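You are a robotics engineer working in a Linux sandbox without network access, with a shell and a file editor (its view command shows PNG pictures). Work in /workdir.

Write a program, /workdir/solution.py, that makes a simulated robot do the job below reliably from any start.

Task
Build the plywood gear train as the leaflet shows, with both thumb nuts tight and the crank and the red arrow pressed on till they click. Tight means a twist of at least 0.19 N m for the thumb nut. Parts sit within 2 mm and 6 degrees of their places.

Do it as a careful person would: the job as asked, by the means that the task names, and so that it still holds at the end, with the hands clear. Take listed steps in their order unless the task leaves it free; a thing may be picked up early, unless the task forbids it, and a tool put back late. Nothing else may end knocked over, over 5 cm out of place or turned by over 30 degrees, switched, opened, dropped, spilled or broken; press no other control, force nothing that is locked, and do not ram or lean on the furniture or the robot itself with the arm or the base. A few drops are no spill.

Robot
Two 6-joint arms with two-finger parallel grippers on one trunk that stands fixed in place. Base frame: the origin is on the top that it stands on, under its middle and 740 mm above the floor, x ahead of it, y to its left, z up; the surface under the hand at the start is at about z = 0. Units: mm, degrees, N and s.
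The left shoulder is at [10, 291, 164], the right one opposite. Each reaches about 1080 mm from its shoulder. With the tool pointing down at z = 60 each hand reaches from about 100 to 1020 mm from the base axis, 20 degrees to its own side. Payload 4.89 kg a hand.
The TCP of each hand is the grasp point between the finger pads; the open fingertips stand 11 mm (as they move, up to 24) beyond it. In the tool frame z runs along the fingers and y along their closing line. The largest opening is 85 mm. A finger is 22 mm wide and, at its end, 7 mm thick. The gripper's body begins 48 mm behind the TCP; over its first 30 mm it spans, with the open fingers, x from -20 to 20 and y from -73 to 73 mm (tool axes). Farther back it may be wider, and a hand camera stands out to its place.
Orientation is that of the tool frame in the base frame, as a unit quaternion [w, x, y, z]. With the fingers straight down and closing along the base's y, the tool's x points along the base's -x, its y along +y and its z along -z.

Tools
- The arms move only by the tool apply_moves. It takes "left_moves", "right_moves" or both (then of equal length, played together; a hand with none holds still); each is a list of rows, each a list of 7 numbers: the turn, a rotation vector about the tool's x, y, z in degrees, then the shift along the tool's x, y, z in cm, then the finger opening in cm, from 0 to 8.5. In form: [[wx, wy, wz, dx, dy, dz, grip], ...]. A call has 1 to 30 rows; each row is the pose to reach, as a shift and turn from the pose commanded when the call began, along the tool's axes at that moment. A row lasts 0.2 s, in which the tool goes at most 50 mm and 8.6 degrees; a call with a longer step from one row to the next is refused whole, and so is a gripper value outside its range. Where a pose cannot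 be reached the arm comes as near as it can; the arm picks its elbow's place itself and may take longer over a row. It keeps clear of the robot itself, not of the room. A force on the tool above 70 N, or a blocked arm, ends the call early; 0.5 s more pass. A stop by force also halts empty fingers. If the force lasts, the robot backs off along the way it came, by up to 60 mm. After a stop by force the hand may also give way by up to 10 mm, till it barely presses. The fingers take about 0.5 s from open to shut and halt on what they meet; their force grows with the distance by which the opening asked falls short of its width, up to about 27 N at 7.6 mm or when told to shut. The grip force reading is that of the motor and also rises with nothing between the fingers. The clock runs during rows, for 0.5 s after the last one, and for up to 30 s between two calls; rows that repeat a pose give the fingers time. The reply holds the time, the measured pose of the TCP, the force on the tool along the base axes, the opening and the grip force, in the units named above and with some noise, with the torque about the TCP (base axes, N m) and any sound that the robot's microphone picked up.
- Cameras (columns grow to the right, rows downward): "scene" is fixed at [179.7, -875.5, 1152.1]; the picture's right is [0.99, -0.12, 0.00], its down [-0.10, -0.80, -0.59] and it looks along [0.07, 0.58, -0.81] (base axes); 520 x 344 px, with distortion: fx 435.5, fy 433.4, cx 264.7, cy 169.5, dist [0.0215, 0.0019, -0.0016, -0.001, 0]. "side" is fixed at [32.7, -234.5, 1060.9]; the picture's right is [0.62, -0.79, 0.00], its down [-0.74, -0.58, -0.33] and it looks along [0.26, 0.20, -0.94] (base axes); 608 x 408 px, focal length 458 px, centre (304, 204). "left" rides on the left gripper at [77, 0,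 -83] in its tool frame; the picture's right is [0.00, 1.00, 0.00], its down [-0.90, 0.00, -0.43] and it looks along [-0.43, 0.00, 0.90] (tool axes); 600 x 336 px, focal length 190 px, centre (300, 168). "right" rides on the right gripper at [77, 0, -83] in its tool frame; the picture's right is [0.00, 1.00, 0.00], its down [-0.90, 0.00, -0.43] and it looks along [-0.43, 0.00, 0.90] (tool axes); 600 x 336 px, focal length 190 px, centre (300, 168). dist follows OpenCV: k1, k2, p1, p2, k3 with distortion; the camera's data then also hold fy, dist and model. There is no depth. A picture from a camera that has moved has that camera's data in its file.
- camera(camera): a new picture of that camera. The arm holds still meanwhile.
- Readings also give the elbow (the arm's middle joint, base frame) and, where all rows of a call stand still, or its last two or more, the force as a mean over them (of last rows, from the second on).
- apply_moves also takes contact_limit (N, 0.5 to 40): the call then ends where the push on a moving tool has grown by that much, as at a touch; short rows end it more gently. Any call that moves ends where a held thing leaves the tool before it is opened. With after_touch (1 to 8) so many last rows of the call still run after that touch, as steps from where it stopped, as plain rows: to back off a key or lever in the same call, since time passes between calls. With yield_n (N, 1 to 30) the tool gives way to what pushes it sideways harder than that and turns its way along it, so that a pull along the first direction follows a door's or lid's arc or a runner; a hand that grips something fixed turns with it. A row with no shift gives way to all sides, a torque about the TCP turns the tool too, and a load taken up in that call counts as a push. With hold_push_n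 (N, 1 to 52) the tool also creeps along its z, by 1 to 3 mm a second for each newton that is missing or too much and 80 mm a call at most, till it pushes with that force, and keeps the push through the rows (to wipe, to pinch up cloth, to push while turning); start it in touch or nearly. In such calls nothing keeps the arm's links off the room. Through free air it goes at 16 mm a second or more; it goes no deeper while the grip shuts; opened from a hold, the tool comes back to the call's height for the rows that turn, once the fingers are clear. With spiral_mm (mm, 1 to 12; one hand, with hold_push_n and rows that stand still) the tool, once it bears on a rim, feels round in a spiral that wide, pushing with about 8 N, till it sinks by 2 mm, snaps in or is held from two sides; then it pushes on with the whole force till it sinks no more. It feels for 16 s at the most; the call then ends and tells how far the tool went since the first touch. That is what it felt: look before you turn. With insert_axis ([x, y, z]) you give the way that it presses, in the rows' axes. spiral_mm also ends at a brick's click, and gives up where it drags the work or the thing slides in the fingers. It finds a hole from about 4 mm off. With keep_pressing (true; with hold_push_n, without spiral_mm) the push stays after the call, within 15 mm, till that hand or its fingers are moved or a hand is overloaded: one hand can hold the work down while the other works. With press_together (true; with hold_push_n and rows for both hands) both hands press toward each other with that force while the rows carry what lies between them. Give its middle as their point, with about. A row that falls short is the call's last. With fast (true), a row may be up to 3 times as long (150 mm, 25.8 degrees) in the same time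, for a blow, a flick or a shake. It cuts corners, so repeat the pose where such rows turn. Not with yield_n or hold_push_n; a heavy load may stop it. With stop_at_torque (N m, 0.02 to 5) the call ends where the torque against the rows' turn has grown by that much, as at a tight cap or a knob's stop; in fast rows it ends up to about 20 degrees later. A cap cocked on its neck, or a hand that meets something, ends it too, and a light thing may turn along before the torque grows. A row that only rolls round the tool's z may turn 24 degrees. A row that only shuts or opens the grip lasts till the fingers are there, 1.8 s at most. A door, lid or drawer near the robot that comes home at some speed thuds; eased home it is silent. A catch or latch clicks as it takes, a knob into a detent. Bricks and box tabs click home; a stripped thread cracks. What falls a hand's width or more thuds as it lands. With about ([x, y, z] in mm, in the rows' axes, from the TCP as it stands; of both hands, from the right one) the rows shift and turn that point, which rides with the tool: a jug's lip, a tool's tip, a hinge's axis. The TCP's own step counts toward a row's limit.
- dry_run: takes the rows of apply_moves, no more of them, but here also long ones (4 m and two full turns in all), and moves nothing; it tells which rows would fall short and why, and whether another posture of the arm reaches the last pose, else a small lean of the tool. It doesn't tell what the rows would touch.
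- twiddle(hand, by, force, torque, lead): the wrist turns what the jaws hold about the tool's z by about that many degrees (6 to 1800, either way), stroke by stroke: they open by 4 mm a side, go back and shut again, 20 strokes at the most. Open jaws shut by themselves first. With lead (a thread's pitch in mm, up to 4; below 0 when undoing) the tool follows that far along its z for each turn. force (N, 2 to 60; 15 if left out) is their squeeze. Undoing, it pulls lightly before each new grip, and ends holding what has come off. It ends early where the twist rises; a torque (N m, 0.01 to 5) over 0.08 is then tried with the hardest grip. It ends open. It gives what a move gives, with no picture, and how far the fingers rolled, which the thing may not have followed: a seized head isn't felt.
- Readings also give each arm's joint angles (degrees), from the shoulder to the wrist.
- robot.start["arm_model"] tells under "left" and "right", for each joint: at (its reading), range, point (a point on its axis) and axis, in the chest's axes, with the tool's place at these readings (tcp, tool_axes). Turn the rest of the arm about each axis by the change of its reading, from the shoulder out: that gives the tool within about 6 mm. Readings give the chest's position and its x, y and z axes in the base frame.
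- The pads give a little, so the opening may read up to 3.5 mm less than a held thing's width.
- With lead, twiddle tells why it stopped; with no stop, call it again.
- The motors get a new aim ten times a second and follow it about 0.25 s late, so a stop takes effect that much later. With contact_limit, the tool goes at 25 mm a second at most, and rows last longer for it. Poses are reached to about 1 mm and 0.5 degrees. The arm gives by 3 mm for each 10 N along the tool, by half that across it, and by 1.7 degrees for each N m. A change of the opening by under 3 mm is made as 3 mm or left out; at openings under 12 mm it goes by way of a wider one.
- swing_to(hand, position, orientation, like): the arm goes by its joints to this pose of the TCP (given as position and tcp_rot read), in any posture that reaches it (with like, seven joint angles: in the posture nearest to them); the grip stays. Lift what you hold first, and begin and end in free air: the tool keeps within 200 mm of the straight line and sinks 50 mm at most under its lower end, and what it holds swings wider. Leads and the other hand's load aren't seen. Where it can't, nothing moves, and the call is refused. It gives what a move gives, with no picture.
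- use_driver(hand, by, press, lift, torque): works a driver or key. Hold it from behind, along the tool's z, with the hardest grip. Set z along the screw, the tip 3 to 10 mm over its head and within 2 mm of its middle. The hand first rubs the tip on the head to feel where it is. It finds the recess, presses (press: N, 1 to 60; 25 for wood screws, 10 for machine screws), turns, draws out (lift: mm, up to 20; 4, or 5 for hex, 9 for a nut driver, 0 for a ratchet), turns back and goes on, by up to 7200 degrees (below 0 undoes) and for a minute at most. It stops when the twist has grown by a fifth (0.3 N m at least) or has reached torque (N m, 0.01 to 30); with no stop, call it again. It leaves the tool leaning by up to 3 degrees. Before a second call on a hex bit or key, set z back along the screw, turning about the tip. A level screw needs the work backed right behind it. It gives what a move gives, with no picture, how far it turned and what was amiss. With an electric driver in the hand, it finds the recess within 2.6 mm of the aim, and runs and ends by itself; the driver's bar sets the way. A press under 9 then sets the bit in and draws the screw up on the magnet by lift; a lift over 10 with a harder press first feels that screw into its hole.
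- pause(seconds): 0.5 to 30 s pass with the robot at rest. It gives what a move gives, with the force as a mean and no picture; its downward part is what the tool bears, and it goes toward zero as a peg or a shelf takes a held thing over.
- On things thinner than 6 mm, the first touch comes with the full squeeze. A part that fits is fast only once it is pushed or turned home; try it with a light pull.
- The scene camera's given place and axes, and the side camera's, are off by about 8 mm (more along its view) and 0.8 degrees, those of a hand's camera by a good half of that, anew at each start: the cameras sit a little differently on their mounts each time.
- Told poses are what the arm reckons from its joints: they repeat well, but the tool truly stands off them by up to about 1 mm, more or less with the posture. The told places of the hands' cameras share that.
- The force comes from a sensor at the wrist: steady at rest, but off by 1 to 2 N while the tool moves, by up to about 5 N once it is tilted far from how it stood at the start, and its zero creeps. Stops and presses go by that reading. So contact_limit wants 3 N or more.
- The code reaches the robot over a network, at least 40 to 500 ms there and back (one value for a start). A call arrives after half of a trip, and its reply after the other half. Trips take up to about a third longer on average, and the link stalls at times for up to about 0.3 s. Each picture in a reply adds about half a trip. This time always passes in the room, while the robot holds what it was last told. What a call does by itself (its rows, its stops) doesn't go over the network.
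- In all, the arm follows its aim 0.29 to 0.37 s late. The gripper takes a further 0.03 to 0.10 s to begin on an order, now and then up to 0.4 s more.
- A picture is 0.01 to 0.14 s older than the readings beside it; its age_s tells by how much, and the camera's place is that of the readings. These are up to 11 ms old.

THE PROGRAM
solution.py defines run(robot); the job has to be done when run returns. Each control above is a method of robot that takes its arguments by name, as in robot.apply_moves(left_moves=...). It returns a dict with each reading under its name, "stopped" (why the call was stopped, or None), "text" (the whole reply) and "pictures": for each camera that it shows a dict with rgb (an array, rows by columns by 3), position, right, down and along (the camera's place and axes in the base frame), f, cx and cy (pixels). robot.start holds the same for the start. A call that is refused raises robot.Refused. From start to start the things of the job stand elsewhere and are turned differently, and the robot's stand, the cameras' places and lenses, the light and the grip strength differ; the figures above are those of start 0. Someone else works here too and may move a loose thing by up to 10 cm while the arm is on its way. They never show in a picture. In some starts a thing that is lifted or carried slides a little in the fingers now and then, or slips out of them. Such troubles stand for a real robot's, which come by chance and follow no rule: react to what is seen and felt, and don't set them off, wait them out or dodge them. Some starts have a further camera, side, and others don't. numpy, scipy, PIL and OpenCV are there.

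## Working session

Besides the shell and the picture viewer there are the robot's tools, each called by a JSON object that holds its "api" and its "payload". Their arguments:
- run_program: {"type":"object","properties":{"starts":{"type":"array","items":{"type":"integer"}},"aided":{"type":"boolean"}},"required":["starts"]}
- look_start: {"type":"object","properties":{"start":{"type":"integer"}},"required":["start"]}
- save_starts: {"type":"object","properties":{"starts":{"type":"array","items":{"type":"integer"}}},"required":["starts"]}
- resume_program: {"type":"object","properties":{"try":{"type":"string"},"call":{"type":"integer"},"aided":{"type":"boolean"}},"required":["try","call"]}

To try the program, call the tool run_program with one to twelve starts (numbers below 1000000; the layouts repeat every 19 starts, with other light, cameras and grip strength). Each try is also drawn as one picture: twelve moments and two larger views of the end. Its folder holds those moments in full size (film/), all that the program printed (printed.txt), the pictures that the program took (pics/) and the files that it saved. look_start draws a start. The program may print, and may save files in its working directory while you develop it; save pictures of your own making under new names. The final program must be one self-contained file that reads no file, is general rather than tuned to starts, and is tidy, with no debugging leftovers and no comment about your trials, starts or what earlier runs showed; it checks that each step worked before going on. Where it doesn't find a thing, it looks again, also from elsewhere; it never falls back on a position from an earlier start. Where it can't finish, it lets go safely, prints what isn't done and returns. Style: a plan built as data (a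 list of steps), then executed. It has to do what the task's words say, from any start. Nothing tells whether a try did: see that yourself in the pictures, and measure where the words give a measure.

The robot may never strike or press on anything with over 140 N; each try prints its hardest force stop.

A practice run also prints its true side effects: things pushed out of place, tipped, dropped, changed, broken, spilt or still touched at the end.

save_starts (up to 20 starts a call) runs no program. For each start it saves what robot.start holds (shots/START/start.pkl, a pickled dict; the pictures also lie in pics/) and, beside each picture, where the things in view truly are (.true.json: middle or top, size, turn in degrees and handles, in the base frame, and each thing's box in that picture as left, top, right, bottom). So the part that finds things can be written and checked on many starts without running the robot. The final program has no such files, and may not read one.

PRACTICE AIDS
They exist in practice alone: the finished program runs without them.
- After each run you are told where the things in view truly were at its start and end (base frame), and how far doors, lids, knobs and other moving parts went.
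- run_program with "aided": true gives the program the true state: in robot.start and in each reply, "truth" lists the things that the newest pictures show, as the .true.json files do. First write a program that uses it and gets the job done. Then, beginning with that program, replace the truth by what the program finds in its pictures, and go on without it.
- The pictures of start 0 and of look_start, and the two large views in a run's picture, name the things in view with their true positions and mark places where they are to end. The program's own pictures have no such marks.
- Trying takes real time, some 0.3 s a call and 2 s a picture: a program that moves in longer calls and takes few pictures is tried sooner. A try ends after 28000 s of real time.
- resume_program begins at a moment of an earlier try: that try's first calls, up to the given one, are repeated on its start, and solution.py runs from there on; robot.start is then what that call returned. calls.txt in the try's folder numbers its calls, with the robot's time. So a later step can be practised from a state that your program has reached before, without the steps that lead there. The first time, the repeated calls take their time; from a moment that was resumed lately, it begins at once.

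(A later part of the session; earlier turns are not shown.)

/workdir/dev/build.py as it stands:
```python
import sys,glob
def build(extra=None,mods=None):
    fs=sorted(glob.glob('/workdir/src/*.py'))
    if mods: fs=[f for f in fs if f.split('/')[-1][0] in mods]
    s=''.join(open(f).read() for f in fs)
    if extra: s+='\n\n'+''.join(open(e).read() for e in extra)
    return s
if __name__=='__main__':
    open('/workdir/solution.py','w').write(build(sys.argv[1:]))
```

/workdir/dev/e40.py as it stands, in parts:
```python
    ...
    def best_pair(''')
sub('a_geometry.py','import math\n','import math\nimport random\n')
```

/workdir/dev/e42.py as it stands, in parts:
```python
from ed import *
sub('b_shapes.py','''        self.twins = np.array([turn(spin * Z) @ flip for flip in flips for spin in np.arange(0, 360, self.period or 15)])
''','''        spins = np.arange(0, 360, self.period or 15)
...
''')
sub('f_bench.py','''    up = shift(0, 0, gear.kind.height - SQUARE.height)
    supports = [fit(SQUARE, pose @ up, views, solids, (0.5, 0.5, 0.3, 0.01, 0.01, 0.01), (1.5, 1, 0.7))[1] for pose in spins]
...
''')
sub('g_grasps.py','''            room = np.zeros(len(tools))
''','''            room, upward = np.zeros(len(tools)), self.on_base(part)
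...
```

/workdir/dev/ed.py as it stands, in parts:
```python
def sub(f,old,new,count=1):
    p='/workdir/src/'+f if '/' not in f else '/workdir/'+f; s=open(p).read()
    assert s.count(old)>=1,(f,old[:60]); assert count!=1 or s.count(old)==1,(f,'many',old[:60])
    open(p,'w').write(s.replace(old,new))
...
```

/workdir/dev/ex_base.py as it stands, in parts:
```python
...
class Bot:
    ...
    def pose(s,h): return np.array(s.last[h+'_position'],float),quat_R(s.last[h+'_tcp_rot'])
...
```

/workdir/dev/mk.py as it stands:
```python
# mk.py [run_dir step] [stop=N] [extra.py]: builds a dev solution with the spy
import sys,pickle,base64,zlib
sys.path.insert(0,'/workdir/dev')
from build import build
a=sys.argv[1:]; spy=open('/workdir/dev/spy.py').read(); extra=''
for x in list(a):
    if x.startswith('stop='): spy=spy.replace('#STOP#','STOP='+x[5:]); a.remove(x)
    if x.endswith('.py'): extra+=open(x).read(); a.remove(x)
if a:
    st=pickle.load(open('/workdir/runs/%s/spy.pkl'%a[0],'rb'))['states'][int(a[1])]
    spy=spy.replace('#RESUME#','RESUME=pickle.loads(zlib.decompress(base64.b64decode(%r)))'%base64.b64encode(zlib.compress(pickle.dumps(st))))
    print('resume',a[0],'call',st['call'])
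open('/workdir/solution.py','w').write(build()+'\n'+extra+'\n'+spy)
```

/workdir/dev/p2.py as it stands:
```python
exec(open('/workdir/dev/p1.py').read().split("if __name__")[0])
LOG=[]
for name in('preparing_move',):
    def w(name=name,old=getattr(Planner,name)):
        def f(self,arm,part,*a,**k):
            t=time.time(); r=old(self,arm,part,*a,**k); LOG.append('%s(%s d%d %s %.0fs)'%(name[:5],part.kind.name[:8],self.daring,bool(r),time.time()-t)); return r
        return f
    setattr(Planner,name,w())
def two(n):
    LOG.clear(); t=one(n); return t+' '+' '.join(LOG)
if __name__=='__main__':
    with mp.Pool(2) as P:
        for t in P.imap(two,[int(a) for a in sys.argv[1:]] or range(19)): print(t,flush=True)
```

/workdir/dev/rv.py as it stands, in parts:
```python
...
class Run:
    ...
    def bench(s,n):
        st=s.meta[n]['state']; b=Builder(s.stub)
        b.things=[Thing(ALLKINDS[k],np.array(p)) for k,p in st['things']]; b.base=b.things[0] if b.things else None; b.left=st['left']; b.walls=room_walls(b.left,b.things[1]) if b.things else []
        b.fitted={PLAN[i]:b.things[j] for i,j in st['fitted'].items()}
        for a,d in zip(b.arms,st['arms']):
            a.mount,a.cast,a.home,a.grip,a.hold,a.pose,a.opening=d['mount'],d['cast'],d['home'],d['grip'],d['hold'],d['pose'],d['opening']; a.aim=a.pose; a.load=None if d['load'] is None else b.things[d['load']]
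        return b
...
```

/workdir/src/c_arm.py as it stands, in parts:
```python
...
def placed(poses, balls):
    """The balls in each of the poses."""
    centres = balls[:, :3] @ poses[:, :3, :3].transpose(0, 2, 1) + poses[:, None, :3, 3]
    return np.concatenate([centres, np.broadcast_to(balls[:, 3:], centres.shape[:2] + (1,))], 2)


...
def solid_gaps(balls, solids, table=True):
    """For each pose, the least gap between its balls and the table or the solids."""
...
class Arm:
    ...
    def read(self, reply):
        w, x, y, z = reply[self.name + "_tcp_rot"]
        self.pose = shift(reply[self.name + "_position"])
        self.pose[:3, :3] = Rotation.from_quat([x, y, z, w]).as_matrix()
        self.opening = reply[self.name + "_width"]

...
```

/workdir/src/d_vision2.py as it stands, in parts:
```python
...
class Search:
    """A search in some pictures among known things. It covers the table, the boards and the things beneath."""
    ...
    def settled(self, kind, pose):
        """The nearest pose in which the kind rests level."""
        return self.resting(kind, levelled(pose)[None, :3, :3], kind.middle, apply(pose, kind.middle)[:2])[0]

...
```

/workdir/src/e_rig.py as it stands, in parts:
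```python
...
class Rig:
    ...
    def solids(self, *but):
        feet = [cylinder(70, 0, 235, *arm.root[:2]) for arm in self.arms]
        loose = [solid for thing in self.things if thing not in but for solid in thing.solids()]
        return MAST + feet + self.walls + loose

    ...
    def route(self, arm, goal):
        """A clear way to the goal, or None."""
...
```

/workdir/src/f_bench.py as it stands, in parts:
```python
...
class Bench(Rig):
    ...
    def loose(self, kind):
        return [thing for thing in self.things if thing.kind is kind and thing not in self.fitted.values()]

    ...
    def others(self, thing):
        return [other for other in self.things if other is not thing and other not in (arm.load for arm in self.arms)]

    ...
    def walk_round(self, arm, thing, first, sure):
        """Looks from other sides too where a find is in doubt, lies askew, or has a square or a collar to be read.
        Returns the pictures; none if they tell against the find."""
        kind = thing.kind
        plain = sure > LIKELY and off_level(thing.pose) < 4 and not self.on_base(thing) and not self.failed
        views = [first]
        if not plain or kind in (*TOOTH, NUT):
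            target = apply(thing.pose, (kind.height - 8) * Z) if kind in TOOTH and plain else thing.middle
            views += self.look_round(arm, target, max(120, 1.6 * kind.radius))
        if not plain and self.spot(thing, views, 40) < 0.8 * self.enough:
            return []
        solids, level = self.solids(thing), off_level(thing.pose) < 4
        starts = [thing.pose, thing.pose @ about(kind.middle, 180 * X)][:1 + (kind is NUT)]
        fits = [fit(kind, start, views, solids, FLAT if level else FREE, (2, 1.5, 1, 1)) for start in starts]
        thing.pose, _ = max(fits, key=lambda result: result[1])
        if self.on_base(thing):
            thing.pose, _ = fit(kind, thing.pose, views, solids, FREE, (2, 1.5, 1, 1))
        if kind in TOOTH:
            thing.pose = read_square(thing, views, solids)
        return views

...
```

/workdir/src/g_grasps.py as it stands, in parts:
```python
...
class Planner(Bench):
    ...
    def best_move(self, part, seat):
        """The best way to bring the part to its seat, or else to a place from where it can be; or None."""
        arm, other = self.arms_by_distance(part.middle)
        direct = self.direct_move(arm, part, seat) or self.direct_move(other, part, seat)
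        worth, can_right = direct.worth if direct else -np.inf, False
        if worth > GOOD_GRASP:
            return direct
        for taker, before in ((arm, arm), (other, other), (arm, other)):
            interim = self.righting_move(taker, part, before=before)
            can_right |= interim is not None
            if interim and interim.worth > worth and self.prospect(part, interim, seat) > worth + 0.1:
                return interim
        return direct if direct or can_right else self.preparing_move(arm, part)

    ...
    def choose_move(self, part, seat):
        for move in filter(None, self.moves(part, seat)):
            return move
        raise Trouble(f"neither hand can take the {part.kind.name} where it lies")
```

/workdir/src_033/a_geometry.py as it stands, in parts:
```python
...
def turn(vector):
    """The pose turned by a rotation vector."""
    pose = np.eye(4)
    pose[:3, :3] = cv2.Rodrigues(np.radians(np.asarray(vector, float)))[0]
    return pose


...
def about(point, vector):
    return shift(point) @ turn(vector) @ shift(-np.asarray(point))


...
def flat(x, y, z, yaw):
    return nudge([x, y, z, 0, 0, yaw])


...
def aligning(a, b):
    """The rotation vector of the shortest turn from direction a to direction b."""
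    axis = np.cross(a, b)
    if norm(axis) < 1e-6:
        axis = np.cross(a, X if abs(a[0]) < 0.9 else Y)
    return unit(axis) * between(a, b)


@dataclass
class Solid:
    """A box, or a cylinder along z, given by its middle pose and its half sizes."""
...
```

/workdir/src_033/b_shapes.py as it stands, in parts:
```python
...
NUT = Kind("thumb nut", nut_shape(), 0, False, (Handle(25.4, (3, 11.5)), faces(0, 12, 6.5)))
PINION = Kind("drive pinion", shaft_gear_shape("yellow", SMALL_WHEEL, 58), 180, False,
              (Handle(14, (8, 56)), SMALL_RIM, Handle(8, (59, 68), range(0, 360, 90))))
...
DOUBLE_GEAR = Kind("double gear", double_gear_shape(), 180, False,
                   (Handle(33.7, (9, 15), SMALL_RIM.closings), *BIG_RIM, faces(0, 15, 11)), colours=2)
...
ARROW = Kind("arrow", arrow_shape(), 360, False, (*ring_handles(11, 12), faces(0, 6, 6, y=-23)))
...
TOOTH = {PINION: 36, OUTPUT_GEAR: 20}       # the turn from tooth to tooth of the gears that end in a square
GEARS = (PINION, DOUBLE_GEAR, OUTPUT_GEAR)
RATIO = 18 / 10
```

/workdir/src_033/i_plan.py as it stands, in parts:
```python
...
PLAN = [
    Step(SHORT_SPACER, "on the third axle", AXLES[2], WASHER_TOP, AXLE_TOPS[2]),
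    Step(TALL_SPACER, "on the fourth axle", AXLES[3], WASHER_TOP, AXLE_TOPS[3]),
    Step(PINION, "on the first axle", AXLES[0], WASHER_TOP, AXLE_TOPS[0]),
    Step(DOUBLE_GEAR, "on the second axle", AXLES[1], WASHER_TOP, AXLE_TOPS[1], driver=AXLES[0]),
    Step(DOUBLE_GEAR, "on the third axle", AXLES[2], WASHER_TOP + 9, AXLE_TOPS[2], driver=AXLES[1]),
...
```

```bash
cd /workdir && cat > /tmp/e2.py <<'E'
exec(open('/workdir/dev/ed.py').read())
sub('a_geometry.py','''@dataclass
class Solid:''','''def levelled(pose):
    """The pose turned upright or upside down, whichever is nearer."""
    return turn(aligning(pose[:3, 2], Z * np.sign(pose[2, 2]))) @ pose


@dataclass
class Solid:''')
sub('b_shapes.py','''GEARS = (PINION''','''LOOKALIKES = {NUT: [about(NUT.middle, 180 * X)],    # turns after which a kind looks nearly the same
              DOUBLE_GEAR: [turn(spin * Z) for spin in range(20, 180, 20)]}
GEARS = (PINION''')
sub('f_bench.py','''        starts = [thing.pose, thing.pose @ about(kind.middle, 180 * X)][:1 + (kind is NUT)]
''','''        starts = [thing.pose, *(thing.pose @ change for change in LOOKALIKES.get(kind, ()))]
''')
E
python /tmp/e2.py; python dev/build.py; cat dev/data.py | head -20; cat > dev/x8b.py <<'E'
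exec(open('/workdir/dev/rv.py').read())
import time
np.set_printoptions(precision=1,suppress=True,linewidth=200)
r=Run('034_start214'); b=r.bench(479); step=PLAN[11]; part=b.loose(ARROW)[0]
for spin in(0,11,-20,45,90):
    seat=b.seat(step,False)@turn(spin*Z)
    for place in((365,-405),(365,-100),(420,-60),(380,330)):
      part.pose=flat(*place,0,0); out=[]
      for k in range(5):
        t=time.time(); m=b.choose_move(part,seat); out.append('%s %s %.2f d%d %s %.1fs'%(m.arm.name,'direct' if m.direct else 'interim',m.worth,b.daring,m.goal[:2,3],time.time()-t))
        if m.direct: break
        part.pose=Search([],b.others(part)).settled(part.kind,m.goal)
      print(spin,place,' -> '.join(out))
r=Run('034_start218'); b=r.bench(448); arm=b.arms[0]; print('route back',b.route(arm,arm.home) is not None)
E
export OMP_NUM_THREADS=1 OPENBLAS_NUM_THREADS=1; python dev/x8b.py & python dev/p2.py > /tmp/p2_after3.txt; wait; diff /tmp/p2_after2.txt /tmp/p2_after3.txt | head -60
```

```text
import pickle,glob,sys,os,time
sys.path.insert(0,'/workdir/dev')
from build import build
exec(build())
from truths import truth
KINDS={k.name:k for k in(BASE,SHORT_SPACER,TALL_SPACER,SLEEVE,NUT,PINION,OUTPUT_GEAR,DOUBLE_GEAR,BRIDGE,CRANK,ARROW)}
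KINDS.update({'gear train base':BASE,'gear parts board':GEAR_BOARD,'bridge parts board':BRIDGE_BOARD,'gear train leaflet':LEAFLET})
RUNS={int(r.split('start')[1]):r for r in sorted(glob.glob('/workdir/runs/00[78]_start*')) if os.path.exists(r+'/shots.pkl') and os.path.getsize(r+'/shots.pkl')>3e6}
def load(s):
    st=pickle.load(open(f'/workdir/shots/{s%19}/start.pkl','rb')); A={n:Arm(n,st) for n in('left','right')}
    V=[]
    for p in pickle.load(open(RUNS[s]+'/shots.pkl','rb')):
        a=A[p['cam']]; o=A['left' if p['cam']=='right' else 'right']; a.pose=p['tool']; o.pose=p['other']; v=View(p,a,o); v.tag=p['tag']; V.append(v)
    T=truth(s%19)
    for t in pickle.load(open(RUNS[s]+'/parts.pkl','rb')).values():
        if not any(t['name']==u['name'] and norm(np.array(t['centre'])-u['centre'])<4 for u in T): T.append(t)
    return A,V,T
def true_pose(t):
    k=KINDS[t['name']]
    if k is LEAFLET: return flat(*t['centre'][:2],0,t['yaw'])@shift(0,-96.5,0)
0 (365, -405) left interim 1.33 d0 [362.2 385.6] 2.5s -> left direct 1.47 d0 [209.6 171.9] 0.3s
1,3c1,3
< 0: output g l l20/20 w1.60; thumb nu r l20/20 w1.42; thumb nu via(r l60/30 w0.25 t90) via(r l30/46 w1.16 t15) r l0/0 w1.98; arrow via(r l60/60 w-0.65 t60) r l0/0 w1.47; 19s prepa(thumb nu d0 True 9s)
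< 1: short sp l l20/20 w1.17; double g l l36/30 w1.17; output g l l22/0 w2.15; arrow via(r l20/20 w1.33 t0) r l0/0 w1.47; 8s 
< 2: short spacer MISSING; drive pi l l20/20 w2.06; arrow r l30/30 w0.31 narrow; 1s 
---
> 0: output g l l20/20 w1.60; thumb nu r l20/20 w1.42; thumb nu via(r l60/30 w0.25 t90) via(r l30/46 w1.16 t15) r l0/0 w1.98; arrow via(r l60/60 w-0.65 t60) r l0/0 w1.47; 26s prepa(thumb nu d0 True 11s)
> 1: short sp l l20/20 w1.17; double g l l36/30 w1.17; output g l l22/0 w2.15; arrow via(r l20/20 w1.33 t0) r l0/0 w1.47; 11s 
> 2: short spacer MISSING; drive pi l l20/20 w2.06; arrow via(r l30/30 w0.62 narrow t0) l l0/0 w1.47; 2s 
5,6c5,6
< 4: arrow r l10/10 w1.25; 1s 
< 5: drive pi via(l l21/65 w0.90 t15) l l0/0 w2.33; pillar s l l0/0 w2.29; arrow r l10/10 w1.11; 3s 
---
> 4: arrow r l10/10 w1.25; 2s 
> 5: drive pi via(l l21/65 w0.90 t15) l l0/0 w2.33; pillar s l l0/0 w2.29; arrow r l10/10 w1.11; 4s 
8,11c8,11
< 7: short sp l l30/30 w0.81; drive pi l l20/20 w1.59; output g via(l l46/30 w1.24 t0) l l0/0 w2.31; pillar s r l20/20 w2.02; thumb nu r l20/20 w1.42; crank via(r l20/20 w1.33 t0) r l10/10 w1.22; arrow via(r l40/40 w0.12 t0) r l10/10 w1.25; 2s 
< 8: short sp l l30/30 w0.81; double g l l20/20 w1.50; thumb nu via(r l20/10 w2.07 t30) r l0/0 w1.98; arrow r l10/10 w1.25; 5s 
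< 9: output g l l32/20 w1.69; thumb nu r l20/20 w1.42; thumb nu via(r l50/40 w0.07 t90) via(r l40/35 w1.35 t15) r l0/0 w1.98; 12s prepa(thumb nu d0 True 8s)
< 10: short sp l l30/30 w0.81; double g l l20/20 w1.73; 2s 
---
> 7: short sp l l30/30 w0.81; drive pi l l20/20 w1.59; output g via(l l46/30 w1.24 t0) l l0/0 w2.31; pillar s r l20/20 w2.02; thumb nu r l20/20 w1.42; crank via(r l20/20 w1.33 t0) r l10/10 w1.22; arrow via(r l40/40 w0.12 t0) r l10/10 w1.25; 3s 
> 8: short sp l l30/30 w0.81; double g l l20/20 w1.50; thumb nu via(r l20/10 w2.07 t30) r l0/0 w1.98; arrow r l10/10 w1.25; 7s 
> 9: output g l l32/20 w1.69; thumb nu r l20/20 w1.42; thumb nu via(r l50/40 w0.07 t90) via(r l40/35 w1.35 t15) r l0/0 w1.98; 16s prepa(thumb nu d0 True 10s)
> 10: short sp l l30/30 w0.81; double g l l20/20 w1.73; 3s 
13,18c13,18
< 12: double g l l27/20 w1.63; thumb nu via(r l31/61 w0.11 t30) r l0/0 w1.98; crank r l10/10 w1.24; 2s 
< 13: thumb nu via(r l60/30 w0.26 t90) via(r l40/36 w1.20 t15) r l0/0 w1.98; 10s prepa(thumb nu d0 True 7s)
< 14: output g l l30/30 w1.72; thumb nu via(r l60/30 w0.26 t90) via(r l40/36 w1.20 t15) r l0/0 w1.98; arrow r l20/20 w1.67; 14s prepa(thumb nu d0 True 9s)
< 15: drive pi via(l l51/50 w0.51 t0) l l0/0 w2.33; double g l l20/20 w1.50; thumb nu via(r l21/40 w0.72 t0) r l0/0 w1.98; arrow r l10/10 w1.15; 3s prepa(thumb nu d0 False 0s) prepa(thumb nu d3 False 0s) prepa(thumb nu d6 False 0s) prepa(thumb nu d9 False 0s) prepa(thumb nu d12 False 0s)
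< 16: tall spa via(l l10/10 w1.92 t0) l l0/0 w1.98; double g via(l l30/30 w1.39 t0) l l0/0 w2.24; 3s 
< 17: short spacer MISSING; double g l l23/10 w1.62; thumb nu via(r l50/40 w0.07 t90) via(r l40/35 w1.35 t15) r l0/0 w1.98; arrow via(r l30/30 w0.92 t0) r l0/0 w1.47; 12s prepa(thumb nu d0 True 8s)
---
> 12: double g l l27/20 w1.63; thumb nu via(r l31/61 w0.11 t30) r l0/0 w1.98; crank r l10/10 w1.24; 3s 
> 13: thumb nu via(r l60/30 w0.26 t90) via(r l40/36 w1.20 t15) r l0/0 w1.98; 14s prepa(thumb nu d0 True 8s)
> 14: output g l l30/30 w1.72; thumb nu via(r l60/30 w0.26 t90) via(r l40/36 w1.20 t15) r l0/0 w1.98; arrow r l20/20 w1.67; 18s prepa(thumb nu d0 True 12s)
> 15: drive pi via(l l51/50 w0.51 t0) l l0/0 w2.33; double g l l20/20 w1.50; thumb nu via(r l21/40 w0.72 t0) r l0/0 w1.98; arrow r l10/10 w1.15; 4s prepa(thumb nu d0 False 0s) prepa(thumb nu d3 False 0s) prepa(thumb nu d6 False 0s) prepa(thumb nu d9 False 0s) prepa(thumb nu d12 False 0s)
> 16: tall spa via(l l10/10 w1.92 t0) l l0/0 w1.98; double g via(l l30/30 w1.39 t0) l l0/0 w2.24; 4s 
> 17: short spacer MISSING; double g l l23/10 w1.62; thumb nu via(r l50/40 w0.07 t90) via(r l40/35 w1.35 t15) r l0/0 w1.98; arrow via(r l30/30 w0.92 t0) r l0/0 w1.47; 15s prepa(thumb nu d0 True 10s)Traceback (most recent call last):
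  File "/workdir/dev/x8b.py", line 10, in <module>
    t=time.time(); m=b.choose_move(part,seat); out.append('%s %s %.2f d%d %s %.1fs'%(m.arm.name,'direct' if m.direct else 'interim',m.worth,b.daring,m.goal[:2,3],time.time()-t))
                     ~~~~~~~~~~~~~^^^^^^^^^^^
  File "<string>", line 1927, in choose_move
Trouble: neither hand can take the arrow where it lies
```

```bash
cd /workdir && cat > /tmp/e3.py <<'E'
exec(open('/workdir/dev/ed.py').read())
sub('g_grasps.py','''for taker, before in ((arm, arm), (other, other), (arm, other)):''','''for taker, before in ((arm, arm), (other, other), (arm, other))[:2 if direct else 3]:''')
sub('dev/x8b.py','''part.pose=flat(*place,0,0); out=[]''','''part.pose=Search([],b.others(part)).settled(ARROW,flat(*place,0,0)); out=[]
      if solid_gaps(placed(part.pose[None],ARROW.balls+(0,0,1,0)),b.solids(part))<0: continue''')
sub('dev/x8b.py','((365,-405),(365,-100),(420,-60),(380,330))','((365,-405),(300,-300),(420,-60),(380,330),(230,-500))')
E
python /tmp/e3.py; export OMP_NUM_THREADS=1 OPENBLAS_NUM_THREADS=1; python dev/x8b.py & python dev/p2.py > /tmp/p2_after3.txt; wait; f(){ sed -E 's/[0-9]+s//g' $1; }; diff <(f /tmp/p2_after2.txt) <(f /tmp/p2_after3.txt)
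```

```text
0 (365, -405) left interim 1.33 d0 [362.2 385.6] 3.1s -> left direct 1.47 d0 [209.6 171.9] 0.3s
0 (300, -300) right direct 0.99 d0 [209.6 171.9] 1.2s
0 (420, -60) left interim 1.39 d0 [375.6 377.8] 1.6s -> left direct 1.47 d0 [209.6 171.9] 0.3s
0 (380, 330) left direct 1.30 d0 [209.6 171.9] 0.1s
0 (230, -500) right interim 1.33 d0 [ 355.5 -399.5] 0.8s -> left interim 1.33 d0 [362.2 385.6] 1.8s -> left direct 1.47 d0 [209.6 171.9] 0.3s
11 (365, -405) left interim 1.33 d0 [362.2 385.6] 1.8s -> left direct 1.47 d0 [209.6 171.9] 0.3s
11 (300, -300) right direct 0.99 d0 [209.6 171.9] 1.1s
11 (420, -60) left direct 1.30 d0 [209.6 171.9] 0.4s
11 (380, 330) left direct 1.30 d0 [209.6 171.9] 0.2s
11 (230, -500) right interim 1.33 d0 [ 355.5 -399.5] 0.7s -> left interim 1.33 d0 [362.2 385.6] 2.1s -> left direct 1.47 d0 [209.6 171.9] 0.3s
-20 (365, -405) left interim 1.33 d0 [362.2 385.6] 1.5s -> left direct 1.47 d0 [209.6 171.9] 0.3s
-20 (300, -300) right direct 0.99 d0 [209.6 171.9] 1.0s
-20 (420, -60) left interim 1.39 d0 [375.6 377.8] 1.5s -> left direct 1.47 d0 [209.6 171.9] 0.4s
-20 (380, 330) left direct 1.30 d0 [209.6 171.9] 0.1s
-20 (230, -500) right interim 1.33 d0 [ 355.5 -399.5] 0.7s -> left interim 1.33 d0 [362.2 385.6] 1.4s -> left direct 1.47 d0 [209.6 171.9] 0.2s
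45 (365, -405) left interim 1.33 d0 [362.2 385.6] 1.5s -> left direct 1.47 d0 [209.6 171.9] 0.3s
45 (300, -300) right direct 1.00 d0 [209.6 171.9] 1.3s
45 (420, -60) right direct 1.23 d0 [209.6 171.9] 0.1s
45 (380, 330) left direct 1.30 d0 [209.6 171.9] 0.1s
45 (230, -500) right interim 1.33 d0 [ 355.5 -399.5] 0.5s -> left interim 1.33 d0 [362.2 385.6] 1.6s -> left direct 1.47 d0 [209.6 171.9] 0.3s
90 (365, -405) left interim 1.33 d0 [362.2 385.6] 1.5s -> left direct 1.47 d0 [209.6 171.9] 0.4s
90 (300, -300) right direct 1.03 d0 [209.6 171.9] 1.3s
90 (420, -60) right direct 1.23 d0 [209.6 171.9] 0.2s
90 (380, 330) left direct 1.30 d0 [209.6 171.9] 0.1s
90 (230, -500) right interim 1.33 d0 [ 355.5 -399.5] 0.5s -> left interim 1.33 d0 [362.2 385.6] 1.7s -> left direct 1.47 d0 [209.6 171.9] 0.3s
route back True
```

```bash
cd /workdir && cp -r src src_035 && python dev/mk.py && python -c "import ast;ast.parse(open('solution.py').read())"
```

```text
(no output)
```

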